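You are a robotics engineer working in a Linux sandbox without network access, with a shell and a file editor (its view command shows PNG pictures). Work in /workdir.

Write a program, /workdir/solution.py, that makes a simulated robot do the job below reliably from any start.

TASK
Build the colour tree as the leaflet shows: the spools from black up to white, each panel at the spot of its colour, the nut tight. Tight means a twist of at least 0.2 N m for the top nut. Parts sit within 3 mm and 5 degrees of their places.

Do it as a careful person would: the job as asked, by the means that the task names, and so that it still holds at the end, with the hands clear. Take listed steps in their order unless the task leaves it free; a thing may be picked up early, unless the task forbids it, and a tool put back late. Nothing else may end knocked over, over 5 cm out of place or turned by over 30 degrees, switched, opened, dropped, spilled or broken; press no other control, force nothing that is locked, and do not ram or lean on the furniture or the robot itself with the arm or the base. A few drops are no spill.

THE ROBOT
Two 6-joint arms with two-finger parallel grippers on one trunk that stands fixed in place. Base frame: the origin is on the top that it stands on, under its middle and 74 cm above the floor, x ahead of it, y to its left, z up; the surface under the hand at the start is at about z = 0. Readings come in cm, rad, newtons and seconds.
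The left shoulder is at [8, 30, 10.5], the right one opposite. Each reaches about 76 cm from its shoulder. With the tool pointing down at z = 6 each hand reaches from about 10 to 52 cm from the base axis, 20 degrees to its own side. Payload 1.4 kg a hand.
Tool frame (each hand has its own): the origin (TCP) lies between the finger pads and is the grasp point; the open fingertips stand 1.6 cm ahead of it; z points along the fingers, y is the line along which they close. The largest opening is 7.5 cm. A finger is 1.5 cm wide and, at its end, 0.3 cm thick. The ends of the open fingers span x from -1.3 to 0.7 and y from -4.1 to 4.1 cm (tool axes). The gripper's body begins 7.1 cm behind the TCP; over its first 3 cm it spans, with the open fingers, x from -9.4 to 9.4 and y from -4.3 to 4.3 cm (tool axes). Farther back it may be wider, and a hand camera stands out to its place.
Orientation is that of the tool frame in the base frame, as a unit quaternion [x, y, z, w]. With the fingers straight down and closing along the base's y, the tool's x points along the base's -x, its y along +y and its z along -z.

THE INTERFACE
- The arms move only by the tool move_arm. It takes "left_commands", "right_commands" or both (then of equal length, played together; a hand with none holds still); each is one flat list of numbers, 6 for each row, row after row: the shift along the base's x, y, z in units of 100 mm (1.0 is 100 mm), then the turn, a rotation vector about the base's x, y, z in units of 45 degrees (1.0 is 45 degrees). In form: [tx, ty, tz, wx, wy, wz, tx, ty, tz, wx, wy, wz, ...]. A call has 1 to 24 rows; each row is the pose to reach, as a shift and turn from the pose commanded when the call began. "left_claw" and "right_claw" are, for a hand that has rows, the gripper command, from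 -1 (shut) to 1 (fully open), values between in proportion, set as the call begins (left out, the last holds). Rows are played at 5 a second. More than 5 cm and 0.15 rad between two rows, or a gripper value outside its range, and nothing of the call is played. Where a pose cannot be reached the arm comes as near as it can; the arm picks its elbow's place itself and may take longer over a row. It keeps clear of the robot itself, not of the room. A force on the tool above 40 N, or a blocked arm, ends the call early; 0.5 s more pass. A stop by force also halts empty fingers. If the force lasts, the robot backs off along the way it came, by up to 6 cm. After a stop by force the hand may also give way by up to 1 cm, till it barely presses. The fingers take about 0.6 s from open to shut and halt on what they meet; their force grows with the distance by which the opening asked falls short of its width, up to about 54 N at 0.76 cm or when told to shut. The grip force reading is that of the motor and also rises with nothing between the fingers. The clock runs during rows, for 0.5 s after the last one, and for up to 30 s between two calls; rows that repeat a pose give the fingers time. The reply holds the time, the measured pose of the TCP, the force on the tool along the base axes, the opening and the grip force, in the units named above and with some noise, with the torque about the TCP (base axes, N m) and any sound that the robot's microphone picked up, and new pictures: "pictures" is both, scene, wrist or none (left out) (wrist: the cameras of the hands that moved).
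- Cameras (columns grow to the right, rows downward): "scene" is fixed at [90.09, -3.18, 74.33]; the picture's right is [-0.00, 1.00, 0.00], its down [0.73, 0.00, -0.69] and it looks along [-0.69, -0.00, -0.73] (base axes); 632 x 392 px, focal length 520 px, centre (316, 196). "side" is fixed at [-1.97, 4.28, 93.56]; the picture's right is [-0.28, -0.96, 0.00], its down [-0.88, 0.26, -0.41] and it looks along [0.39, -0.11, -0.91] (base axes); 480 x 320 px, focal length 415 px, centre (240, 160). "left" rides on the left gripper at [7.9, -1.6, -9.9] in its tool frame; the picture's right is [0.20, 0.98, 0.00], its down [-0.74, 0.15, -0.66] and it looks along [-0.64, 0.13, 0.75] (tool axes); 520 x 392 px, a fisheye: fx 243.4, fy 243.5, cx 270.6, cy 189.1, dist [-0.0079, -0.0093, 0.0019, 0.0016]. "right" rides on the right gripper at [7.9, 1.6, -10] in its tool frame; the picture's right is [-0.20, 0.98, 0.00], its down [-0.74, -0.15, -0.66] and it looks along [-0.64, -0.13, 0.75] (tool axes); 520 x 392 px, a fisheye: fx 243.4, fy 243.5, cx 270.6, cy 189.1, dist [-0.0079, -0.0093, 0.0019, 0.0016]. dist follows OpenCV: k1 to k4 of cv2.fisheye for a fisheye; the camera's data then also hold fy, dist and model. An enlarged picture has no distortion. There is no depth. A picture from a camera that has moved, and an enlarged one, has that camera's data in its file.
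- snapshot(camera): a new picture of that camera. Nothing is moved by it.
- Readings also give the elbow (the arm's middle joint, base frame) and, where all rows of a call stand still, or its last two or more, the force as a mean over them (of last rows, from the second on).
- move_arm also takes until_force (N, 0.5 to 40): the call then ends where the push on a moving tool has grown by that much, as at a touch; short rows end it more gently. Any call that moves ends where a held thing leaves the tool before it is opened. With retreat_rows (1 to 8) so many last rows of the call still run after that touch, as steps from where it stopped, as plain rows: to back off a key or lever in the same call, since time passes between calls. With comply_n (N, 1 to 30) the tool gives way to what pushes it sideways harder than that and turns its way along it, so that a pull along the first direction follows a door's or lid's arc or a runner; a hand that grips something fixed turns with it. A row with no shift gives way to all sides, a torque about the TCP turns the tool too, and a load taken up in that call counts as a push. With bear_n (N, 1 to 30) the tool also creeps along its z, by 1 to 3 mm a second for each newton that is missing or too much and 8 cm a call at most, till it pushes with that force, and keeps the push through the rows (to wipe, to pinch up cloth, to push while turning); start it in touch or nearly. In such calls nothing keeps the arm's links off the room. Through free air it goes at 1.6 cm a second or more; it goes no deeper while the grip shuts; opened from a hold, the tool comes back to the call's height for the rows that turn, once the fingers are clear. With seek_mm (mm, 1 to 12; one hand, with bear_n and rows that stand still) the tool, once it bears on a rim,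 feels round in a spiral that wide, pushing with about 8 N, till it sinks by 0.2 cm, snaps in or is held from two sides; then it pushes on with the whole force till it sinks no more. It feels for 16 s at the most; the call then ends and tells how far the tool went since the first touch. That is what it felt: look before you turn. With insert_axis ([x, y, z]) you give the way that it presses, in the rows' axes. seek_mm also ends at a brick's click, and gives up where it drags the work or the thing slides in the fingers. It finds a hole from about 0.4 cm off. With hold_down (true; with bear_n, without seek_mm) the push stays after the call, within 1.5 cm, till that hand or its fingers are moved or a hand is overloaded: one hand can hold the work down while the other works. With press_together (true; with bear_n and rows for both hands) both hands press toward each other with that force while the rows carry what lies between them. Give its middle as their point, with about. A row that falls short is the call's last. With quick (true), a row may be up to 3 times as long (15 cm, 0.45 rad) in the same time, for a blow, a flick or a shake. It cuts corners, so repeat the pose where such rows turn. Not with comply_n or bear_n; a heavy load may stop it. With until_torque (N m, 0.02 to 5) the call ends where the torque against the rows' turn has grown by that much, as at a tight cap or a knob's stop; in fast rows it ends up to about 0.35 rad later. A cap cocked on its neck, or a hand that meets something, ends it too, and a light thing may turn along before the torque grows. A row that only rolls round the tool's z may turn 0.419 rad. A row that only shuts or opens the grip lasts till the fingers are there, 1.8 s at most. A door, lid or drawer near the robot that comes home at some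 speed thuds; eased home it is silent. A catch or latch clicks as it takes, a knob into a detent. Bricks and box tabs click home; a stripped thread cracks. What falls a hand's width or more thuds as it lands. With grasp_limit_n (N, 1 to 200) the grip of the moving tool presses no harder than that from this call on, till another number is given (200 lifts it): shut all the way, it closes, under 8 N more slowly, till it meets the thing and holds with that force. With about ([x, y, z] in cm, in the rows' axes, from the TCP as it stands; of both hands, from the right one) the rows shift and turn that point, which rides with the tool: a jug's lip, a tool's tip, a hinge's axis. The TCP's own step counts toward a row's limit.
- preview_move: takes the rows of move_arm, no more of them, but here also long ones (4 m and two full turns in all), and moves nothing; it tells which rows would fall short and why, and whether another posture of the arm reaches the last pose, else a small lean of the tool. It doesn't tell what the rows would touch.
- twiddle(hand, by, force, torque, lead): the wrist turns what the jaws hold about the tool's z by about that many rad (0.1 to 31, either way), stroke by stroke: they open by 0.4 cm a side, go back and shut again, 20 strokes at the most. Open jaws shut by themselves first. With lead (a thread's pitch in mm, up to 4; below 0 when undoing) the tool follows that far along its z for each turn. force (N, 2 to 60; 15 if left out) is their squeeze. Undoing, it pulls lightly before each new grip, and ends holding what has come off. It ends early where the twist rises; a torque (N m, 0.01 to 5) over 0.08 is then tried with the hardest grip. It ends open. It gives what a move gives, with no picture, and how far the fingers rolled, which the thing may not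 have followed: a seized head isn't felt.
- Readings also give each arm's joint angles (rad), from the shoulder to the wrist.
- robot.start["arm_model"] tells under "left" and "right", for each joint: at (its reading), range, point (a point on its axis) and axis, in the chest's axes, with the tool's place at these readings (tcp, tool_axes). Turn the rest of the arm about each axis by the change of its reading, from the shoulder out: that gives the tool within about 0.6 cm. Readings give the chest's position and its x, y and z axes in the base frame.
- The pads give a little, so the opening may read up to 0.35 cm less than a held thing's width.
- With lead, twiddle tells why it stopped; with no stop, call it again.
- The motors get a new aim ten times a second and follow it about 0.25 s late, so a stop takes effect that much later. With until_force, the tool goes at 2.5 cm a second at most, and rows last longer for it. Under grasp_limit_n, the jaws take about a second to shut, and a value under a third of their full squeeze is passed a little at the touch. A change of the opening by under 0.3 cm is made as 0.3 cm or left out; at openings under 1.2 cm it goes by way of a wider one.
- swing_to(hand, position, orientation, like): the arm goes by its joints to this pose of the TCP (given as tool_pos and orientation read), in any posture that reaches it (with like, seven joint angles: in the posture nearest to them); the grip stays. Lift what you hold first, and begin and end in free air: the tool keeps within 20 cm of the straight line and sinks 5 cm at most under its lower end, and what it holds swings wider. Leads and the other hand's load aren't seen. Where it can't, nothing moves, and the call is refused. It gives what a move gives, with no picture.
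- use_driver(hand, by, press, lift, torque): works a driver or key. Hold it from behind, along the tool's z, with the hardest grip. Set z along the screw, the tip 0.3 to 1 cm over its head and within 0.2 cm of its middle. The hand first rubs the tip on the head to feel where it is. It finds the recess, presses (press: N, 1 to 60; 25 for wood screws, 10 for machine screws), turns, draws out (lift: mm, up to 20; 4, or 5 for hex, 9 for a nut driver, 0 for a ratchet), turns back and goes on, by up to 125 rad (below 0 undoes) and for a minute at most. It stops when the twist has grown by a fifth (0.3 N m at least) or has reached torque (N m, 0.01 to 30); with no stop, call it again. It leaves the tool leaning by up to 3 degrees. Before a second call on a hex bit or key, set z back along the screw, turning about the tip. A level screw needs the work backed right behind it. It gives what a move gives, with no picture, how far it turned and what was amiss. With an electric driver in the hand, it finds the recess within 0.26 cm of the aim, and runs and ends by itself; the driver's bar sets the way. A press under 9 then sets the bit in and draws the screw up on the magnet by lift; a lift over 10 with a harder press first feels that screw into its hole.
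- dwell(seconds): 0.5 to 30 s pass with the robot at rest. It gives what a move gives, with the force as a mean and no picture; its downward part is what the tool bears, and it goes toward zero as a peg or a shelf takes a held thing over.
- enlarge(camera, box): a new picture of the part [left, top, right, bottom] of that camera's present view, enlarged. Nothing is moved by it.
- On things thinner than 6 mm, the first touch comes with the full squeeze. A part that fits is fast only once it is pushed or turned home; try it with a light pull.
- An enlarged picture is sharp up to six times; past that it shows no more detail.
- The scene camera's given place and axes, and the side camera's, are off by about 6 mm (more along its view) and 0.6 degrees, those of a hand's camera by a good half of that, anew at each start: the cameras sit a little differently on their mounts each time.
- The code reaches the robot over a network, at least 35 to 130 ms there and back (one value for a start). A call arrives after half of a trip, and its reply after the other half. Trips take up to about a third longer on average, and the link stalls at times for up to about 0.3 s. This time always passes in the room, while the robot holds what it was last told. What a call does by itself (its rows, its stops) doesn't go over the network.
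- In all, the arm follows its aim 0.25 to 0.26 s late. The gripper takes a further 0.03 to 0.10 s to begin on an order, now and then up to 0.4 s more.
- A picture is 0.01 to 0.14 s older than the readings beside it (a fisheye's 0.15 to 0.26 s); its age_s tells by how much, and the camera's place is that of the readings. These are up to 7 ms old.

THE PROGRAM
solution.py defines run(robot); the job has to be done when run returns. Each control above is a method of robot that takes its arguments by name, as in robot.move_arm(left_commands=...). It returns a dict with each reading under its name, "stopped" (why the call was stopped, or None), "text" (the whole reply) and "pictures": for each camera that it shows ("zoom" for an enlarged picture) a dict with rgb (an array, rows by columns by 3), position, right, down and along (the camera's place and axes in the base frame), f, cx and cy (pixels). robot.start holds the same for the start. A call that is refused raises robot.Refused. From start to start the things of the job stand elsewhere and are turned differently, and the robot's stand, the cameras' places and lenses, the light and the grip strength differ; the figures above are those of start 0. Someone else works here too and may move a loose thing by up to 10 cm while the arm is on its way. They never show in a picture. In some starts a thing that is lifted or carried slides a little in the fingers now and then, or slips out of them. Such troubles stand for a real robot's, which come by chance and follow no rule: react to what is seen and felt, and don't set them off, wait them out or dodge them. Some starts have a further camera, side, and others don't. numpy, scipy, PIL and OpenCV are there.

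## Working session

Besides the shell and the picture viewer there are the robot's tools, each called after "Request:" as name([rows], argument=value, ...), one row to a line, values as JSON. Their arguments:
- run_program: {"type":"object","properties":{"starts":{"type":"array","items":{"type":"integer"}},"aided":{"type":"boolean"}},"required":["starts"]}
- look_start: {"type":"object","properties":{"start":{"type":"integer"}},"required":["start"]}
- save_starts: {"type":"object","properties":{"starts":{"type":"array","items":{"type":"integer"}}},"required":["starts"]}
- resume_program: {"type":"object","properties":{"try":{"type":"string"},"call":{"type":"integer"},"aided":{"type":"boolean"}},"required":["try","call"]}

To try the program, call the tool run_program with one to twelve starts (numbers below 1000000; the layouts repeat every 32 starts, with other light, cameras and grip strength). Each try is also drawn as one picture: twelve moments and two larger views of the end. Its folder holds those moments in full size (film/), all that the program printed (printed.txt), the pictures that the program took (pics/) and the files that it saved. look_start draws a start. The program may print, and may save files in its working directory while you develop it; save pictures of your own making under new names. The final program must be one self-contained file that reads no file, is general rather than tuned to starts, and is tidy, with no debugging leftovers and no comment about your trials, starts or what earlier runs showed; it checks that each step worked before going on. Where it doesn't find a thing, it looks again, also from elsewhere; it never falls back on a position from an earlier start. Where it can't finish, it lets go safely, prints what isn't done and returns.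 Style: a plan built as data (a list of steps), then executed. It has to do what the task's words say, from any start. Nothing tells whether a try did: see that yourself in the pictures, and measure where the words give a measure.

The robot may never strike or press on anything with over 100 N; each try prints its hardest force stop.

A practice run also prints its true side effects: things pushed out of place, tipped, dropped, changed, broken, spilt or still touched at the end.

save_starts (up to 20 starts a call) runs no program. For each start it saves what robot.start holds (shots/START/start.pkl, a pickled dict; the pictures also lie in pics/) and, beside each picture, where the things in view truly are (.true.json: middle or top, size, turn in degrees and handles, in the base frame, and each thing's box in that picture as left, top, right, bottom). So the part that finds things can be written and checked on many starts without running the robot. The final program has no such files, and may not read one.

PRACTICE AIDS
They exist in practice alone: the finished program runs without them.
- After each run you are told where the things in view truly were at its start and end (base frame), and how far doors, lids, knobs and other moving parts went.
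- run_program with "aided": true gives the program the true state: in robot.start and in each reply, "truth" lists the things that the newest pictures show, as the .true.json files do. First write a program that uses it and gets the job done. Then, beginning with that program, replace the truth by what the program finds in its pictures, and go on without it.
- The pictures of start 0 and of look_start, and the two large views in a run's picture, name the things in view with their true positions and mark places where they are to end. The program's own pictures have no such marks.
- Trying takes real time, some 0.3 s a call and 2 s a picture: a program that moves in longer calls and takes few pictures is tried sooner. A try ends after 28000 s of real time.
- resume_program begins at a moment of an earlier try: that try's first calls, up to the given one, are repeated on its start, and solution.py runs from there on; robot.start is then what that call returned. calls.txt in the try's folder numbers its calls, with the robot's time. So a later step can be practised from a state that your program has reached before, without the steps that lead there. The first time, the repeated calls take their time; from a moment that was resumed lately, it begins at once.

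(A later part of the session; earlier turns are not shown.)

```bash
cd /workdir; wc -l src/*.py; cat src/h_skills.py
```

```text
    18 src/a_head.py
   258 src/b_geom.py
   144 src/c_kin.py
   351 src/d_vision.py
   205 src/e_find.py
   395 src/f_arm.py
   250 src/g_grasp.py
   438 src/h_skills.py
    98 src/i_survey.py
   155 src/j_plan.py
  2312 total


# ---------------------------------------------------------------- looking at a thing

def grip_doubt(arm):
    """A held part lies flat between the pads, but it may have slid or turned along them."""
    tool = arm.tool()
    return doubt(arm.held(), [0.4, 0.15, 0.4], np.radians([1, 4, 1]), tool[:3, 3], tool[:3, :3])


def look(cameras, name, T, own):
    """The fit of a part that is believed to be at T, give or take `own`, by the cameras that have it in sight."""
    points = corners(name, T)
    sightings = [(camera.pictures(points), camera.doubt(T)) for camera in cameras if camera.sight(points, name) > 0.4]
    return agree(sightings, model_of(name), T, own, cameras[0].scene.blockers(name))


def locate(arm, name, T, own):
    """The pose of a part as a hand near it has it. The hand sees a panel edge-on, so other cameras help."""
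    if name in COLOURS:
        helped = look(arm.scene.fixed, name, T, own)
        T, own = helped.T, helped.cov
    found = fit(arm.pictures(corners(name, T)), model_of(name), T, arm.doubt(T) + own, arm.scene.blockers(name))
    if not found.good:
        raise Trouble('it is not where it was')
    return found.T


def gripping(arm):
    return abs(arm.width() - arm.span) < 0.25


def check_width(arm):
    if not gripping(arm):
        raise Trouble('it is not between the fingers')


def check_grip(arm):
    """Makes sure that the part is still in the hand, and measures how it lies there."""
    check_width(arm)
    with contextlib.suppress(Trouble):
        arm.grip = inv(arm.tool()) @ locate(arm, arm.load, arm.held(), grip_doubt(arm))
    return arm.held()


def post_observer(arm, name, T, points, novelty=0.0):
    """Brings a hand's camera to where it sees these points of a part at T, and a panel from the side."""
    q, eyes = arm.vantages(points.mean(0), 20, 55, 0.35)
    solids = arm.scene.things(name) + arm.scene.other(arm).solids(name)
    way = at(inv(T), eyes)
    worth = np.abs(unit(way)[:, 1]).clip(0, 0.6) - 0.01 * norm(way, axis=1)
    worth += novelty * norm(eyes - arm.aimed().eye, axis=1).clip(0, 20)
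    seen = np.array([1 - hidden(points, eye, solids).mean() for eye in eyes])
    if seen.any():
        arm.travel(q[np.argmax(seen + worth)], margin=3.5)


def review_grip(arm):
    """Measures with the other hand's help how a part lies in the hand, where it may have slid far."""
    other, name, T = arm.scene.other(arm), arm.load, arm.held()
    post_observer(other, name, T, corners(name, T))
    found = look([other, *arm.scene.fixed], name, T, 10 * grip_doubt(arm) + arm.doubt(T))
    other.park()
    arm.grip = inv(arm.tool()) @ locate(arm, name, found.T, found.cov)


def measure(name, T, cov, focus, cameras):
    """Where a part near T is against the foot, by each of the cameras that sees the focus points."""
    scene, sightings = cameras[0].scene, []
    foot = scene.lying['foot']
    for camera in cameras:
        if camera is scene.holder(name) or camera.sight(focus, name) > 0.3:
            regions = [np.r_[corners(name, T), corners('foot', foot)], corners(name, T)]
            views = camera.pictures(*regions, *[focus] * (not np.array_equal(focus, regions[1])))
            anchor = views and camera.register(views)
            if anchor:
                depth = np.r_[0, 0, 0, 0.004 * (T[:3, 3] - views[0].eye)]
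                sightings.append((views, carried(anchor.cov, foot, T) + doubt(T, 0.02, 0.1 * DEG) + np.outer(depth, depth)))
    found = agree(sightings, model_of(name), T, cov, scene.blockers(name))
    if not found.good:
        raise Trouble('the cameras do not see it where it should be')
    return found.T


def watch(arm, focus, helpers):
    """Measures where the held part is."""
    check_width(arm)
    T = measure(arm.load, arm.held(), grip_doubt(arm) + arm.doubt(arm.held()), focus, [arm, *helpers])
    arm.grip = inv(arm.tool()) @ T
    return T


# ---------------------------------------------------------------- taking a part

def squeeze(arm, name, hold, force):
    arm.span = thickness(name, hold) - 0.1
    if abs(arm.jaws(0, grasp_limit_n=force) - arm.span) > 0.3:
        raise Trouble('the fingers did not get hold of it')


def close_on(arm, name, T, hold):
    arm.settle(approach(name, T, hold) @ pose(Z) if name in COLOURS else backed(T @ hold, 3), 0.3)
    arm.settle(T @ hold, 0.2, 1.3 * DEG)
    squeeze(arm, name, hold, 200 if name in COLOURS else 35)
    arm.load, arm.grip = name, inv(arm.tool()) @ T


def straightened(T):
    """A standing part's pose once the fingers have set it upright."""
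    return pose(at(T, 0.8 * Z) - 0.8 * Z, rz(heading(T[:3, 0]))) if standing(T) else T


def slot_is_empty(arm, T):
    """Whether the slot of a stand lies open at T, as far as any camera can tell."""
    scene, model, told = arm.scene, model_of('empty slot'), []
    for camera in (arm, *scene.fixed):
        if len(Samples(camera.aimed(), model, T, scene.blockers()).uv) > 10:
            views = camera.pictures(at(T, 1.6 * Z + 2.5 * BEVELS))
            own = doubt(T, [0.3, 0.3, 0.05], np.radians([0.1, 0.1, 2]))
            told.append(fit(views, model, T, camera.doubt(T) + own, scene.blockers()).support > 0.5)
            if told[-1]:
                break
    return any(told) or not told


def draw_out(arm, T):
    """Pulls a panel out of its stand, which is light and comes along if the tab is canted."""
    for cant in (0, 2, -2):
        tool = T @ pose(R=rx(cant * DEG)) @ inv(arm.grip)
        if cant:
            arm.settle(tool, 0.3)
        arm.glide(shifted(tool, 3.5 * Z), 0.4)
        if slot_is_empty(arm, T):
            return
        arm.glide(shifted(tool, 0.6 * Z), 0.4)
        if arm.strained():
            return arm.glide(shifted(tool, 3.5 * Z))
        arm.glide(tool)
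    let_go(arm, T)
    raise Trouble('it sticks in its stand')


def grasp(arm, name, hold):
    scene, T = arm.scene, arm.scene.lying[name]
    own = resting_doubt(name, T, 0.6)
    arm.jaws(opening_for(name, hold))
    if name in COLOURS:
        post_observer(arm, name, T, corners(name, T))
        found = look([arm], name, T, resting_doubt(name, T, 1.2))
        if found.count > 80 and (not found.good or norm(gap(found.T, T)[3:]) > 2):
            raise Trouble('it is not where it was')
        T, own = found.T, found.cov + doubt(T, 0.2, 0.3 * DEG)
    arm.go(approach(name, straightened(T), hold))
    scene.lying[name] = locate(arm, name, T, own)
    close_on(arm, name, straightened(scene.lying[name]), hold)
    scene.tried[name].clear()


def take(arm, name, hold):
    grasp(arm, name, hold)
    T = straightened(arm.scene.lying.pop(name))
    if name in COLOURS and standing(T):
        draw_out(arm, T)
    else:
        arm.glide(shifted(arm.tool(), 3.5 * Z), 0.6)
    check_grip(arm)


def hand_over(giver):
    name, taker = giver.load, giver.scene.other(giver)
    for _ in range(3):
        hold, place = choose_meeting(giver, taker)
        giver.go(place @ inv(giver.grip))
        if norm(gap(check_grip(giver), place)[3:]) < 1:
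            break
    taker.jaws(PANEL_OPENING)
    taker.go(approach(name, giver.held(), hold))
    T = locate(taker, name, giver.held(), giver.doubt(giver.held()) + grip_doubt(giver))
    close_on(taker, name, T, hold)
    giver.load = None
    giver.jaws(opening_for(name, inv(giver.grip)))
    giver.glide(approach(name, giver.held(), inv(giver.grip)))
    giver.park()
    return taker


# ---------------------------------------------------------------- putting a part in its place

STROKE, HOVER = 1.3, 0.35
# Where a part is tried, one place after another, from where the cameras see its mouth.
TAPS = 0.12 * np.array([(0, 0), (0, 1), (0, -1), (0, 2), (0, -2), (1.2, 0.5), (-1.2, -0.5), (1.2, -1.5), (-1.2, 1.5),
                        (0, 3), (0, -3)])


def stroke(arm, aim):
    """Lifts the hand and lowers it to an aim, always alike, so that the joints' friction and play act alike."""
    arm.slide(aim, STROKE * np.array([0.6, 0.9, 0.9, 0.7, 0.5, 0.3, 0.15, 0.05, 0, 0]))


def steer(arm, T):
    """Mends the aim, stroke by stroke, until the readings have the held part at T."""
    for count in range(4):
        miss = gap(T, arm.held())
        askew = norm(miss[:3]) > 1.3 * DEG
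        if norm(miss[3:5]) < 0.04 + 0.015 * count and abs(miss[5]) < 0.12 and not askew:
            return
        aim = swung(arm.aim, miss[:3] * askew, (arm.aim @ arm.grip)[:3, 3])
        stroke(arm, shifted(aim, miss[3:] * (0.7 if count else 0.9)))


def taps(arm, T, push, *sights):
    """Sets the held part over the mouth T of its place and pushes it down, again and again at nearby spots.
    After each push it tells by how much the hand was held back."""
    arm.glide(shifted(T, STROKE * Z) @ inv(arm.grip), keep=0)
    aim = shifted(arm.aim, -0.75 * STROKE * Z)
    for offset in TAPS:
        hover = T @ pose((*offset, HOVER))
        stroke(arm, aim)
        steer(arm, hover)
        for _ in range(3):
            believed = arm.held()
            surprise = norm(gap(watch(arm, *sights), believed)[3:])
            steer(arm, hover)
            if surprise < 0.15:
                break
        aim, before = arm.aim, arm.held()[2, 3]
        arm.slide(aim, np.linspace(0, -HOVER - push, 7)[1:])
        yield HOVER + push - (before - arm.held()[2, 3])
        arm.slide(arm.aim, [0.5, 1.0, 1.5])
    raise Trouble('it does not go in')


def enter(arm, T, *sights):
    """Taps the held part on the mouth T of its place until it sinks in freely."""
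    next(lag for lag in taps(arm, T, 0.65, *sights) if lag < 0.26)
    arm.grip = inv(arm.tool()) @ shifted(T, (arm.held()[2, 3] - T[2, 3]) * Z)


def let_go(arm, T, opening=None):
    arm.jaws(opening or opening_for(arm.load, inv(arm.grip)))
    arm.scene.lying[arm.load], arm.load = T, None
    arm.withdraw()


def inspect(scene, name, T, play):
    """Measures a part that has been let go on the tree, with a hand's camera brought near if need be."""
    points, side = corners(name, T), int(T[1, 3] < scene.lying['foot'][1, 3] + 0.01)
    scene.built.discard(name)
    for observer in (None, scene.arms[side], scene.arms[1 - side]):
        if observer:
            scene.other(observer).park()
            post_observer(observer, name, T, points, novelty=0.02)
        with contextlib.suppress(Trouble):
            if observer or max(arm.sight(points, name) for arm in scene.arms) > 0.5:
                scene.lying[name] = measure(name, T, play, points, scene.arms + scene.fixed)
                return scene.lying[name]
    raise Trouble('it is not to be seen in its place')


def sits_well(scene, name):
    place = scene.place_of(name)
    play = doubt(place, [0.05, 0.05, 0.3], np.radians([2, 1, 0.6] if name in COLOURS else 0.3), axes=place[:3, :3])
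    T = inspect(scene, name, place, play)
    well = norm((corners(name, T) - corners(name, place)).mean(0)) < 0.2 and norm(gap(T, place)[:3]) < 3 * DEG
    if well:
        scene.built.add(name)
    return well


def rod_axis(arm, name, hold):
    """The foot's frame, turned about the rod so that the hold suits the arm best."""
    return arm.scene.lying['foot'] @ YAWS[rod_merit(arm, name, hold).argmax()]


def bring_over_tip(arm, tip):
    """Brings the held part over the rod's tip, and tells what to watch there and with which cameras."""
    sights = at(tip, 0.5 * Z + 1.2 * BEVELS), arm.scene.fixed
    arm.go(shifted(tip, 1.8 * Z) @ inv(arm.grip))
    watch(arm, *sights)
    return sights


def put_on_rod(arm):
    scene, name = arm.scene, arm.load
    axis = rod_axis(arm, name, inv(arm.grip))
    tip = shifted(axis, ROD_TOP * Z)
    enter(arm, tip, *bring_over_tip(arm, tip))
    heights = np.arange(ROD_TOP - 0.8, SEAT[name] + 0.15, -0.2)
    tools = np.array([shifted(axis, z * Z) @ inv(arm.grip) for z in heights])
    q = posture(arm.base(), tools)
    good = (arm.room(q) > 0) & (arm.clearance(q, scene.things() + [TABLE], opening_for(name)) > 0.3)
    last = np.argmin(np.r_[good, False]) - 1
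    for k in range(last % 10, last + 1, 10):
        arm.glide(tools[k])
    let_go(arm, scene.place_of(name))


def press_home(arm):
    """Pushes the held panel to its slot's floor. As it is let go, the fingers once more come near, to right it."""
    slot = arm.scene.place_of(arm.load)
    arm.slide(arm.aim, np.linspace(0, slot[2, 3] - arm.held()[2, 3] - 0.15, 6)[1:])
    arm.jaws(PANEL_RELEASE)
    arm.jaws(THICK + 0.5)
    let_go(arm, slot, PANEL_RELEASE)


def put_in_slot(arm):
    scene, name = arm.scene, arm.load
    slot = scene.place_of(name)
    mouth = shifted(slot, (FOOT_H - SLOT_FLOOR) * Z)
    focus = at(mouth, list(itertools.product((-1.9, 0, 1.9), (-0.4, 0.4), (0.1, 1.5))))
    arm.go(slot_entry(slot) @ inv(arm.grip))
    post_observer(scene.other(arm), name, slot, focus)
    sights = focus, [scene.other(arm)] + scene.fixed
    watch(arm, *sights)
    enter(arm, mouth, *sights)
    press_home(arm)


def true_up(scene, colour):
    """Takes hold of a panel again while it leans in its slot or stands too high."""
    slot, (holds, worth) = scene.place_of(colour), panel_holds(colour)
    for _ in range(4):
        if sits_well(scene, colour):
            return
        merits = [pick_merit(arm, colour, slot, holds) + slot_merit(arm, colour, holds) + worth for arm in scene.arms]
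        arm, hold = best_pick(scene, colour, slot, holds, merits)
        grasp(arm, colour, hold)
        press_home(arm)
    raise Trouble('it does not sit in its place')


def free_places(scene, name):
    """Upright poses on the open table, where either hand has room to come by."""
    points = np.array(list(itertools.product(range(16, 46, 3), range(-44, 45, 4), [0])), float)
    room = clearance(points[:, None] + Z, RADIUS.get(name, 7), scene.things() + scene.fixtures, 6)
    return pose(points[room > min(4.5, room.max() - 1)])


def set_down(arm, places):
    """Lowers the held part to the table at the best of these resting poses, and lets it go."""
    name, hold = arm.load, inv(arm.grip)
    places = places.reshape(-1, 4, 4)
    merits = pick_merit(arm, name, places, hold)
    if not np.isfinite(merits).any():
        raise Trouble('there is no free place for it')
    T = places[merits.argmax()]
    arm.scene.other(arm).park()
    arm.go(shifted(T, 3 * Z) @ hold)
    arm.settle(shifted(T, 0.1 * Z) @ hold, 0.2)
    let_go(arm, T)


def stand_up(scene, name):
    """Turns a toppled part a quarter toward upright: takes it with the hand leaning one way,
    and sets it down with the hand leaning the other way."""
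    T, hands = scene.lying[name], np.array([leaning(tilt, 1) for tilt in LEANS])

    def outcomes(holds):
        """The part's axes for each lean of the hand, the right angle to which it then tips, and what that is worth."""
        axes = hands[:, :3, :3] @ holds[..., None, :3, :3].swapaxes(-1, -2)
        tilt = np.arccos((axes[..., 2, 2] if name == 'nut' else np.abs(axes[..., 2, 2])).clip(-1, 1)) / (90 * DEG)
        return axes, np.rint(tilt) * 90 * DEG, -2 * np.rint(tilt) - 5 * np.abs(tilt - np.rint(tilt))

    holds = toppled_holds(name, T)
    merits = [pick_merit(arm, name, T, holds) + outcomes(holds)[2].max(-1) for arm in scene.arms]
    arm, hold = best_pick(scene, name, T, holds, merits)
    take(arm, name, hold)
    axes, tilts, worth = outcomes(inv(arm.grip))
    places = (free_places(scene, name)[:, None] @ YAWS).reshape(-1, 4, 4)
    ease = np.minimum(*(pick_merit(arm, name, places, hands[k]) for k in (0, -1)))
    places = places[np.argsort(-ease)[:30]] @ np.array([grounded(name, R) for R in axes])[:, None]
    best = (worth + pick_merit(arm, name, places, inv(arm.grip)).max(1)).argmax()
    set_down(arm, places[best])
    T = scene.lying[name]
    rest = grounded(name, rz(heading(T[:3, 2])) @ ry(tilts[best]))
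    scene.lying[name] = shifted(rest, at(T, middle_of(name)) * (1, 1, 0))


# ---------------------------------------------------------------- the nut

PITCH, NUT_GRIP, TWIST = 0.125, 35, 0.3


def swing(arm, axis, z, hold, end, **options):
    """Takes the hand round the rod to one end of a stroke, in step with a nut at the height z."""
    now = heading((inv(axis) @ arm.tool() @ inv(hold))[:3, 0])
    angles = np.linspace(now, end, int(abs(end - now) / 0.11) + 2)[1:]
    arm.play(posture(arm.base(), np.array([axis @ pose(z * Z, rz(a)) @ hold for a in angles])), **options)


def start_on_thread(arm):
    """Sets the held nut on the rod's tip and gives it its first stroke."""
    axis = rod_axis(arm, 'nut', inv(arm.grip))
    tip = axis @ pose(ROD_TOP * Z, rz(SWING))
    sights = bring_over_tip(arm, tip)
    next(lag for lag in taps(arm, tip, 0.45, *sights) if watch(arm, *sights)[2, 3] < tip[2, 3] - 0.035)
    z = arm.held()[2, 3]
    arm.scene.lying['nut'], arm.load = shifted(axis, z * Z), None
    swing(arm, axis, z - 0.15, inv(arm.grip), -SWING)
    arm.jaws(opening_for('nut'))
    arm.withdraw()


def nut_height(arm, z):
    """The height of the nut on its thread, which is thought to be z."""
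    scene = arm.scene
    T = shifted(scene.lying['foot'], z * Z)
    scene.built.discard('nut')
    scene.lying['nut'] = measure('nut', T, doubt(T, [0.03, 0.03, 0.3], 0.3 * DEG), corners('nut', T), [arm, *scene.fixed])
    return scene.lying['nut'][2, 3] - scene.lying['foot'][2, 3]


def screw_down(arm, hold):
    """Turns the nut stroke by stroke, until it is down and the twist has stopped two strokes running."""
    axis, opening = rod_axis(arm, 'nut', hold), opening_for('nut')
    first = axis @ pose(R=rz(SWING)) @ hold
    arm.jaws(opening)
    arm.go(shifted(backed(first, 3), (ROD_TOP + 1) * Z))
    z, stops = nut_height(arm, np.clip(arm.scene.lying['nut'][2, 3], SEAT['nut'], ROD_TOP)), 0
    arm.settle(shifted(first, z * Z), 0.2)
    for count in range(45):
        squeeze(arm, 'nut', hold, NUT_GRIP)
        try:
            swing(arm, axis, z - 0.1, hold, -SWING, until_torque=TWIST)
            stops, z = 0, z - PITCH * SWING / np.pi
        except Stopped:
            stops += 1
        arm.jaws(opening)
        if stops or count % 4 == 3:
            z = nut_height(arm, z)
        if stops > 1:
            if z > SEAT['nut'] + 0.1:
                raise Trouble('it jams before it is down')
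            arm.scene.built.add('nut')
            return arm.withdraw()
        swing(arm, axis, z, hold, SWING)
    raise Trouble('it does not get tight')
```

```bash
cd /workdir; cat src/a_head.py src/j_plan.py
```

```text
"""Builds the colour tree: five spools, six panels, the top disc and the nut.

Lengths are in cm and poses are 4x4 matrices in the base frame. The heavy foot is the
reference: each hand finds its own true pose from pictures of it, and a part is steered
to its place by what the hand's camera sees of both.
"""
import collections
import contextlib
import functools
import itertools

import cv2
import numpy as np
from scipy.ndimage import maximum_filter, minimum_filter1d
from scipy.optimize import linear_sum_assignment
from scipy.spatial import ConvexHull
from scipy.spatial.transform import Rotation



# ---------------------------------------------------------------- the steps

def raise_hands(scene):
    for arm in scene.arms:
        arm.rise()


def fetch_round(scene, name):
    """Gets a turned part into a hand that can put it on the rod; from afar, by way of the table's middle."""
    for _ in range(6):
        arm = scene.holder(name)
        if arm is None and not standing(scene.lying[name]):
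            stand_up(scene, name)
            continue
        if arm is None:
            arm, hold = choose_round_pick(scene, name)
            take(arm, name, hold)
        if rod_merit(arm, name, inv(arm.grip)).max() > 0:
            return arm
        places = free_places(scene, name)
        places = places[(pick_merit(arm, name, places[:, None] @ YAWS, inv(arm.grip)) > 0.8).any(1)][::2]
        values = np.array([round_values(scene, name, T)[1].max() for T in places])
        set_down(arm, places[values > values.max(initial=0) - 0.15][:, None] @ YAWS)
    raise Trouble('no hand gets it to the rod')


def fetch_panel(scene, colour):
    """Gets a panel into a hand that can put it in its slot, passing it from hand to hand as often as that needs."""
    arm = scene.holder(colour)
    if arm is None:
        arm, hold = choose_panel_pick(scene, colour)
        take(arm, colour, hold)
    for _ in range(5):
        if not by_edges(colour, inv(arm.grip)) and slot_merit(arm, colour, inv(arm.grip)) > 0:
            return arm
        arm = hand_over(arm)
        check_grip(arm)
    raise Trouble('no hand gets it to its slot')


def thread_on(scene, name):
    if not scene.placed(name):
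        put_on_rod(fetch_round(scene, name))
    if not sits_well(scene, name):
        raise Trouble('it does not sit in its place')


def plug_in(scene, colour):
    if not scene.placed(colour):
        put_in_slot(fetch_panel(scene, colour))
    true_up(scene, colour)


def screw_on(scene, name):
    if not scene.placed(name):
        start_on_thread(fetch_round(scene, name))
    holds = round_holds(name)
    merits = np.array([rod_merit(arm, name, holds).max(-1) for arm in scene.arms])
    side, k = np.unravel_index(merits.argmax(), merits.shape)
    scene.arms[1 - side].park()
    screw_down(scene.arms[side], holds[k])


def clear_hands(scene):
    for arm in scene.arms:
        arm.park()


Step = collections.namedtuple('Step', 'title action part', defaults=[None])
PLAN = [Step('raise the hands', raise_hands),
        Step('find the parts', survey),
        *(Step(f'put the {name} spool on the rod', thread_on, name) for name in SPOOLS),
        *(Step(f'put the {colour} panel in its slot', plug_in, colour)
          for colour in ('yellow', 'orange', 'red', 'purple', 'blue', 'green')),
        Step('put the disc on the rod', thread_on, 'disc'),
        Step('screw the nut on tight', screw_on, 'nut'),
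        *(Step(f'see that the {colour} panel still stands upright', plug_in, colour) for colour in COLOURS),
        Step('clear the hands', clear_hands)]
ATTEMPTS = 5
# What calls for another attempt: trouble at the table, or pictures that leave nothing to compute with.
SETBACKS = Trouble, ValueError, LookupError, ArithmeticError, cv2.error


# ---------------------------------------------------------------- carrying out the plan

def back_off(arm):
    """Gets a hand clear after trouble. It keeps its part only if that is still in the fingers and free to lift."""
    name = arm.load
    if name:
        balls = load_balls(name)
        caught = clearance(at(arm.held(), balls[:, :3]), 0, arm.scene.things()) < -0.3
        if gripping(arm) and not caught:
            return arm.glide(shifted(arm.tool(), 2.5 * Z), keep=0)
        arm.scene.lying[name], arm.load = arm.held(), None
        arm.scene.fallen.add(name)
    arm.jaws(min(FULL_OPENING, arm.width() + 1.5))
    arm.withdraw()


def regain_footing(scene):
    """After trouble: backs the hands off, looks at the whole table anew, and at how a part lies in a hand."""
    for arm in sorted(scene.arms, key=lambda arm: bool(arm.load)):
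        with contextlib.suppress(Trouble):
            back_off(arm)
    survey(scene)
    for arm in scene.arms:
        if arm.load:
            review_grip(arm)


def carry_out(scene, step):
    for attempt in range(ATTEMPTS):
        try:
            if attempt:
                regain_footing(scene)
            if step.part is None:
                step.action(scene)
            elif step.part in scene.lying or scene.holder(step.part):
                step.action(scene, step.part)
            else:
                raise Trouble('it is not to be found')
            return True
        except (*SETBACKS, scene.robot.Refused) as trouble:
            print(f'Trouble with "{step.title}": {trouble}')
    return False


def give_up(scene, steps):
    """Puts what the hands hold on the table, draws them back, and tells what is left undone."""
    for arm in scene.arms:
        with contextlib.suppress(*SETBACKS, scene.robot.Refused):
            if arm.load:
                sides = [pose(R=ry(a * DEG)) for a in ((0, 90, 180, 270) if arm.load in COLOURS else (0,))]
                sides = np.array([shifted(T, -corners(arm.load, T)[:, 2].min() * Z) for T in sides])
                set_down(arm, free_places(scene, arm.load)[:, None, None] @ YAWS[:, None] @ sides)
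            arm.park()
    print('Not done:', '; '.join(step.title for step in steps))


def next_step(scene, steps):
    """The first of the steps, unless it is for a panel that cannot be taken before its neighbours are gone."""
    panels = itertools.takewhile(lambda step: step.action is plug_in, steps)
    return next((step for step in panels if not hemmed_in(scene, step.part)), steps[0])


def run(robot):
    scene, steps = Scene(robot), list(PLAN)
    while steps:
        step = next_step(scene, steps)
        if not carry_out(scene, step):
            return give_up(scene, steps)
        steps.remove(step)
    print('The colour tree is built.')
```

```bash
cd /workdir; cat src/f_arm.py
```

```text
# ---------------------------------------------------------------- cameras and arms

class Trouble(Exception):
    """Something did not go as meant; the step may be tried again."""


class Stopped(Trouble):
    """A move ended early."""


class Scene:
    """Where the things are believed to be, and the robot's latest readings."""

    def __init__(self, robot):
        self.robot, self.readings = robot, robot.start
        self.lying = {}
        self.stands = {}
        self.built = set()
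        self.fallen = set()
        self.tried = collections.defaultdict(list)
        self.fixtures = FIXTURES + UNKNOWN + [leaflet_zone(60, -60)]
        self.dice = np.random.default_rng(0)
        self.arms = [Arm(self, side) for side in BASES]
        self.fixed = [Camera(self, name) for name in ('side', 'scene') if name in robot.start['pictures']]

    def other(self, arm):
        return self.arms[arm is self.arms[0]]

    def holder(self, name):
        return next((arm for arm in self.arms if arm.load == name), None)

    def things(self, without=None):
        """The solids of all that is on the table; without the foot is also without what is on it."""
        left_out = {without} | (self.built if without == 'foot' else set())
        solids = [s for name, T in self.lying.items() if name not in left_out for s in moved(SHAPE[name], T)]
        return solids + [s for T in self.stands.values() for s in moved(STAND, T)]

    def place_of(self, name):
        foot = self.lying['foot']
        return slot_pose(foot, name) if name in COLOURS else shifted(foot, SEAT[name] * Z)

    def placed(self, name):
        """Whether a part was left at its place on the tree, though it may not sit well there."""
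        return name in self.lying and norm(gap(self.lying[name], self.place_of(name))[3:5]) < 1.3

    def set_foot(self, T):
        for name in self.built:
            self.lying[name] = T @ inv(self.lying['foot']) @ self.lying[name]
        self.lying['foot'] = T

    def fence(self, *more):
        """Keeps the arms to the part of the table on which the work lies."""
        middle, ys = self.lying['foot'][1, 3], [T[1, 3] for T in self.lying.values()]
        left, right = max(62, max(ys) + 17), min(-62, min(ys) - 17)
        self.fixtures = [*FIXTURES, leaflet_zone(middle + 33, middle - 33), *more,
                         box((-20, left, 0), (90, 120, 28)), box((-20, -120, 0), (90, right, 28))]

    def tree(self):
        return tree_model({name: inv(self.lying['foot']) @ self.lying[name] for name in self.built})

    def blockers(self, without=None):
        """All that may hide something from a camera."""
        return self.things(without) + [s for arm in self.arms for s in arm.solids(without)]


class Camera:
    """A fixed camera. The errors of its given place are learned from sightings of the foot."""
    USUAL = np.zeros(6)
    SPREAD = np.r_[[0.8 * DEG] * 3, [1.3] * 3]
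    WOBBLE = 0.02, 0.02 * DEG

    def __init__(self, scene, name):
        self.scene, self.name = scene, name
        self.lens = View(scene.robot.start['pictures'][name])
        self.errors = self.USUAL
        self.cov = np.diag(self.SPREAD ** 2)

    def given(self):
        return self.lens.given

    def place(self, errors):
        return nudged(self.given(), errors)

    def aimed(self):
        """The camera's geometry as it stands now, without a new picture."""
        self.lens.T = self.place(self.errors)
        return self.lens

    def slopes(self, T):
        """How each error would seem to nudge a thing at T."""
        now = self.place(self.errors)
        steps = 1e-4 * np.eye(len(self.errors))
        return np.array([gap(now @ inv(self.place(self.errors + e)) @ T, T) for e in steps]).T / 1e-4

    def doubt(self, T):
        slopes = self.slopes(T)
        return slopes @ self.cov @ slopes.T + doubt(T, *self.WOBBLE, pivot=self.aimed().eye)

    def sight(self, points, name):
        """The share of these points on a part that the camera sees."""
        lens = self.aimed()
        in_view = lens.holds(lens.pixel(points)) & ((points - lens.eye) @ lens.T[:3, 2] > 1)
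        return np.mean(in_view & ~hidden(points, lens.eye, self.scene.blockers(name)))

    def picture(self, frame=None):
        """The whole view, or an enlarged part (left, top, right, bottom) of it."""
        if frame is None:
            picture = self.scene.robot.snapshot(camera=self.name)['pictures'][self.name]
        else:
            picture = self.scene.robot.enlarge(camera=self.name, box=[int(v) for v in frame])['pictures']['zoom']
        return View(picture, self.place(self.errors) @ inv(self.given()))

    def close_up(self, points, border=6):
        """An enlarged picture of the points, or None if they are out of view."""
        lens = self.aimed()
        uv = lens.pixel(points[(points - lens.eye) @ lens.T[:3, 2] > 1])
        if not lens.holds(uv).any():
            return None
        half = np.maximum(np.ptp(uv, axis=0) / 2 + border, lens.size / 14)
        middle = (uv.min(0) + uv.max(0)) / 2
        return self.picture(np.r_[(middle - half).clip(0, lens.size), (middle + half).clip(0, lens.size)])

    def pictures(self, *regions):
        """An enlarged picture of each set of points that is in view."""
        return [view for view in (self.close_up(points, 12) for points in regions) if view]

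    def register(self, views):
        """Finds the foot in the views, learns from it, and sets the views true to it."""
        foot = self.scene.lying['foot']
        prior = self.doubt(foot)
        found = fit(views, self.scene.tree(), foot, prior, self.scene.blockers('foot'))
        if found.support < 0.36 or found.count < 60:
            return None
        step, self.cov = learned(self.cov, self.slopes(foot), prior, found, gap(found.T, foot))
        self.errors = self.errors + step
        self.cov += np.diag((0.02 * self.SPREAD) ** 2)
        for view in views:
            view.T = foot @ inv(found.T) @ view.T
        return found


class Arm(Camera):
    """An arm with its hand camera. Its errors: joint offsets, sag, its base and the camera's mount."""
    USUAL = np.r_[np.radians([0, 0.35, 0, 0, 0, 0,  0, -0.45, -0.15, -0.65, -1.1, -1.5,  0, -1.1, 0]), 0, 0, -0.2, [0] * 6]
    SPREAD = np.r_[np.radians([0.5, 0.5, 0.4, 2.8, 1.6, 2.8,  0.1, 0.15, 0.15, 0.3, 0.3, 0.3,  0.35, 0.4, 1.2]), 2, 1.6, 0.2,
                   [0.3 * DEG] * 3, [0.3] * 3]
    WOBBLE = 0.08, 0.15 * DEG

    def __init__(self, scene, side):
        super().__init__(scene, side)
        self.nominal = pose(BASES[side])
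        self.aim = self.reading()
        self.mount = inv(self.aim) @ self.lens.given
        self.camera_y = round(self.mount[1, 3], 1)
        self.load, self.grip, self.span = None, None, None

    # ----- where the arm is

    def reading(self):
        readings = self.scene.readings
        return pose(readings[self.name + '_tool_pos'], Rotation.from_quat(readings[self.name + '_orientation']).as_matrix())

    def width(self):
        return self.scene.readings[self.name + '_gripper_width']

    def strained(self):
        """Whether the hand bears on something."""
        force = self.scene.readings[self.name + '_contact_force']
        return norm(force) > 11 or norm(gap(self.aim, self.reading())[3:]) > 1.8

    def bias(self, q, errors):
        """By how much the joints lie from their readings: an offset, and a sag under the hand's weight."""
        frames = chain(self.nominal, q)
        hand = frames[-1][..., :3, :] @ [-3, 0, -10, 1]
        levers = np.stack([np.cross(F[..., :3, axis], hand - F[..., :3, 3])[..., 2] for F, axis in zip(frames, AXES)], -1)
        return errors[:6] + errors[6:12] * levers / (0.7 * LEVERS)

    def given(self):
        return self.reading() @ self.mount

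    def place(self, errors):
        q = posture(self.nominal, self.reading())
        tool = chain(nudged(self.nominal, errors[12:18]), q + self.bias(q, errors))[-1]
        return tool @ nudged(self.mount, errors[18:])

    def base(self):
        return nudged(self.nominal, self.errors[12:18])

    def joints(self, T=None):
        """The true posture now, or that to which a commanded pose leads."""
        q = posture(self.nominal, self.reading() if T is None else T)
        return q + self.bias(q, self.errors)

    def tool(self):
        return chain(self.base(), self.joints())[-1]

    def held(self):
        return self.tool() @ self.grip

    def solids(self, without=None, q=None):
        frames = chain(self.base(), self.joints() if q is None else q)
        opening = self.width() + (0.7 if without == self.load and without in RADIUS else 0)
        solids = moved(hand_solids(round(opening, 1), self.camera_y), frames[-1])
        solids += [solid.moved(frames[k]) for k, solid in LINK_SOLIDS] + [CAMERA_BOX.moved(frames[-1] @ self.mount)]
        return solids + (moved(SHAPE[self.load], self.held()) if self.load not in (None, without) else [])

    def pictures(self, *regions):
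        return [self.picture()] + super().pictures(*regions)

    # ----- where it can go

    def limits(self):
        low, high = LOW + self.errors[:6].clip(0) + 0.03, HIGH + self.errors[:6].clip(None, 0) - 0.03
        return np.maximum(low, [-2, -0.75, 0.55, -2, -2, -3]), np.minimum(high, [2, 2, 2.8, 2, 2, 3])

    def room(self, q):
        """How far a posture, or each of a stack, lies from the nearest joint limit."""
        low, high = self.limits()
        return np.minimum(q - low, high - q).min(-1)

    def clearance(self, q, solids, opening=None, cargo=None):
        """The gap to the solids in each posture; cargo is a name with its poses in the tool frame."""
        frames = chain(self.base(), q)
        opening = round(self.width() if opening is None else opening, 1)
        groups = [(frames[k], balls) for k, balls in LINK_BALLS] + [(frames[-1], hand_balls(opening, self.camera_y))]
        if cargo:
            groups.append((frames[-1] @ cargo[1], load_balls(cargo[0])))
        points = np.concatenate([at(T, balls[:, :3]) for T, balls in groups], -2)
        return clearance(points, np.concatenate([balls[:, 3] for _, balls in groups]), solids)

    def surroundings(self):
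        return self.scene.things() + self.scene.other(self).solids() + self.scene.fixtures + [TABLE]

    def keep_out(self):
        return moved(KEEP_OUT, self.base() @ inv(self.nominal))

    def allowed(self, near, T):
        """Whether the controller would let the arm travel to the pose `near`, and on to T with room to spare."""
        with contextlib.suppress(Trouble, self.scene.robot.Refused):
            route = self.route(posture(self.base(), near))
            ends = posture(self.base(), shifted(T, 0.5 * np.array([X, Y, -X, -Y])))
            aims = self.aims(np.r_[route[::-(len(route) // 20 + 1)][::-1], ends])
            return 'short' not in self.scene.robot.preview_move(**self.rows(aims))['text']

    # ----- moving

    def aims(self, postures):
        return chain(self.nominal, postures - self.bias(postures, self.errors))[-1]

    def rows(self, aims):
        steps = np.array([gap(T, self.aim) for T in aims])
        for before, w in zip(steps[:, :3], steps[1:, :3]):
            w -= 2 * np.pi * unit(w) * (norm(w - before) > 4)
        return {self.name + '_commands': np.c_[steps[:, 3:] / 10, steps[:, :3] / (45 * DEG)].ravel().tolist()}

    def send(self, aims, **options):
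        """Plays commanded poses, with further ones between those that lie too far apart."""
        aims = [T for A, B in zip([self.aim, *aims], aims) for T in between(A, B, 4.5, 0.14)]
        for first in range(0, len(aims), 24):
            before, part = self.aim, aims[first:first + 24]
            reply = self.scene.readings = self.scene.robot.move_arm(**self.rows(part), **options)
            self.aim = self.reading()
            if reply['stopped']:
                raise Stopped(f"the {self.name} arm was {reply['stopped']}")
            if 'out of reach' in reply['text']:
                self.retrace([before, *part])
                raise Trouble(f'the {self.name} arm fell short')
            self.aim = part[-1]

    def retrace(self, trail):
        """Steps back along the trail in a single row, as the controller may bar the pose where an arm fell short."""
        for T in [T for T in trail if norm(gap(T, self.aim) * [32, 32, 32, 1, 1, 1]) < 4.5][:1]:
            self.scene.readings = self.scene.robot.move_arm(**self.rows([T, T]))
            self.aim = self.reading() if 'out of reach' in self.scene.readings['text'] else T

    def play(self, postures, rest=1, **options):
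        self.send(self.aims(np.concatenate([postures] + [postures[-1:]] * rest)), **options)

    def slide(self, aim, heights):
        self.send([shifted(aim, z * Z) for z in heights])

    def jaws(self, opening, **options):
        self.send([self.aim] * 2, **{self.name + '_claw': 2 * min(opening / FULL_OPENING, 1) - 1}, **options)
        return self.width()

    def glide(self, T, step=1.0, keep=1.0, **options):
        """Moves the tool straight to T. The command keeps this share of its present lead over the arm."""
        lead = self.joints(self.aim) - self.joints()
        q = posture(self.base(), between(self.tool(), T, step, min(0.11, step / 12)))
        if self.room(q[-1]) < -0.03:
            raise Trouble(f'the {self.name} arm cannot reach')
        self.play(q + lead * np.linspace(1, keep, len(q) + 1)[1:, None], **options)

    def settle(self, T, within, angle=1.0 * DEG):
        """Corrects until the tool is at T, or until it meets something just short of it."""
        for _ in range(5):
            now = self.tool()
            miss, askew = gap(T, now)[3:], norm(gap(T, now)[:3]) > angle
            if norm(miss) < within and not askew:
                return
            self.glide(T if askew else shifted(now, miss))
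            if self.strained():
                self.glide(self.tool(), keep=0.4)
                if norm(gap(T, self.tool())[3:]) > 0.8:
                    raise Trouble(f'something is in the way of the {self.name} hand')
                return

    def route(self, goal, margin=2.5):
        """Postures that lead to a goal clear of everything, and lie closer together where it is narrow."""
        if self.room(goal) < -0.03:
            raise Trouble(f'the {self.name} arm cannot reach')
        start, solids, barred = self.joints(), self.surroundings(), self.keep_out()
        cargo = self.load and (self.load, self.grip)
        ends = self.clearance(np.array([start, goal]), solids, cargo=cargo)
        least = min(1, self.clearance(np.array([start, goal]), barred).min() - 0.3)
        for wide in (margin, margin / 2, 0.6):
            def free(q):
                away = norm((q[:, None] - [start, goal]) * LEVERS, axis=-1)
                need = np.minimum(wide, (ends - 0.2 + 0.06 * (wide - 0.5) * away).min(-1))
                return (self.clearance(q, solids, cargo=cargo) > need) & (self.clearance(q, barred) > least)
            path = plan_path(start, goal, free, *self.limits())
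            if path:
                break
        else:
            raise Trouble(f'the {self.name} arm has no free path')
        rows = []
        for a, b in zip(path, path[1:]):
            fine = np.linspace(a, b, 60)
            tools = chain(self.base(), fine)[-1]
            steps = np.array([gap(B, A) for A, B in zip(tools, tools[1:])])
            size = np.maximum(norm(steps[:, 3:], axis=1), 30 * norm(steps[:, :3], axis=1))
            pace = (self.clearance(fine[1:], solids, cargo=cargo) + 0.3).clip(1.0, 3.6)
            clock = np.r_[0, np.cumsum(np.maximum(size / pace, np.abs(b - a).max() / 59 / 0.12))]
            ticks = np.linspace(0, clock[-1], int(clock[-1]) + 2)[1:]
            rows += [a + (b - a) * share for share in np.interp(ticks, clock, np.linspace(0, 1, 60))] + [b]
        return np.array(rows)

    def travel(self, goal, **options):
        self.play(self.route(goal, **options))

    def go(self, T):
        self.travel(posture(self.base(), T))

    def withdraw(self):
        """Draws the open hand away from what is near it, in a few straight legs: backward if it can."""
        scene, T = self.scene, self.tool()
        solids = scene.things() + scene.other(self).solids() + [TABLE]
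        least = min(self.clearance(self.joints()[None], self.surroundings())[0] - 0.2, 0.8)
        steps = np.arange(0, 11, 0.7)
        for _ in range(4):
            back = -T[:3, 2]
            ways = unit(np.array([back, Z + 2 * back, Z + back, 2 * Z + back, Z, *BEVELS @ T[:3, :3].T]))
            pitched = np.array([[T @ pose(R=ry(rate * s * DEG)) for s in steps] for rate in (0, -2.5, 2.5)])
            tools = pose(ways[:, None] * steps[:, None]) @ pitched[:, None]
            q = posture(self.base(), tools)
            free = self.clearance(q, solids)
            clear = np.minimum(free, self.clearance(q, scene.fixtures)) > least
            open_way = np.cumprod((self.room(q) > -0.03) & clear, axis=-1) > 0
            cost = 0.015 * steps + 0.03 * np.arange(len(ways)).clip(0, 8)[:, None] + np.array([0, 0.2, 0.2])[:, None, None]
            worth = free.clip(None, 2.6) + 0.05 * (tools[..., :3, 3] - T[:3, 3]) @ (back + Z) * (free < 2) - cost
            best = np.unravel_index(np.where(open_way, worth, -9).argmax(), worth.shape)
            T = tools[best]
            if best[-1]:
                self.glide(T, 0.8)
            if free[best] > 2 or not best[-1]:
                return

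    def park(self):
        """Draws the hand back and up, out of the other hand's way."""
        q = np.array([0.5 * np.sign(self.nominal[1, 3]), -0.6, 1.5, 1.2, 0, 0])
        if np.abs(self.joints() - q).max() > 0.15:
            self.travel(q)

    def rise(self):
        """Lifts the hand straight up from its start, leaning it outward as far as that needs."""
        T, outward, path = self.tool(), -rz(self.joints()[0]) @ Y, []
        for up in np.arange(1, 15, 1.5):
            q = posture(self.base(), np.array([shifted(swung(T, a * DEG * outward, T[:3, 3]), up * Z) for a in range(60)]))
            path.append(q[np.argmax(self.room(q) > 0)])
        self.play(np.array(path), rest=0)

    def vantages(self, point, near, far, steep):
        """Free postures in which the hand's camera looks down at the point, and the camera's places."""
        rng, n = self.scene.dice, 30000
        R = Rotation.random(n, rng).as_matrix()
        sight = np.einsum('nij,nj->ni', R, unit(rng.uniform((-0.55, -0.5, 1), (0.55, -0.15, 1), (n, 3))))
        down = sight[:, 2] < -steep
        eyes = point - sight[down] * rng.uniform(near, far, (down.sum(), 1))
        q = posture(self.base(), pose(eyes, R[down]) @ inv(self.mount))
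        good = np.flatnonzero(self.room(q) > 0.1)
        if len(good):
            good = good[self.clearance(q[good], self.surroundings(), cargo=self.load and (self.load, self.grip)) > 3.5]
        return q[good], eyes[good]
```

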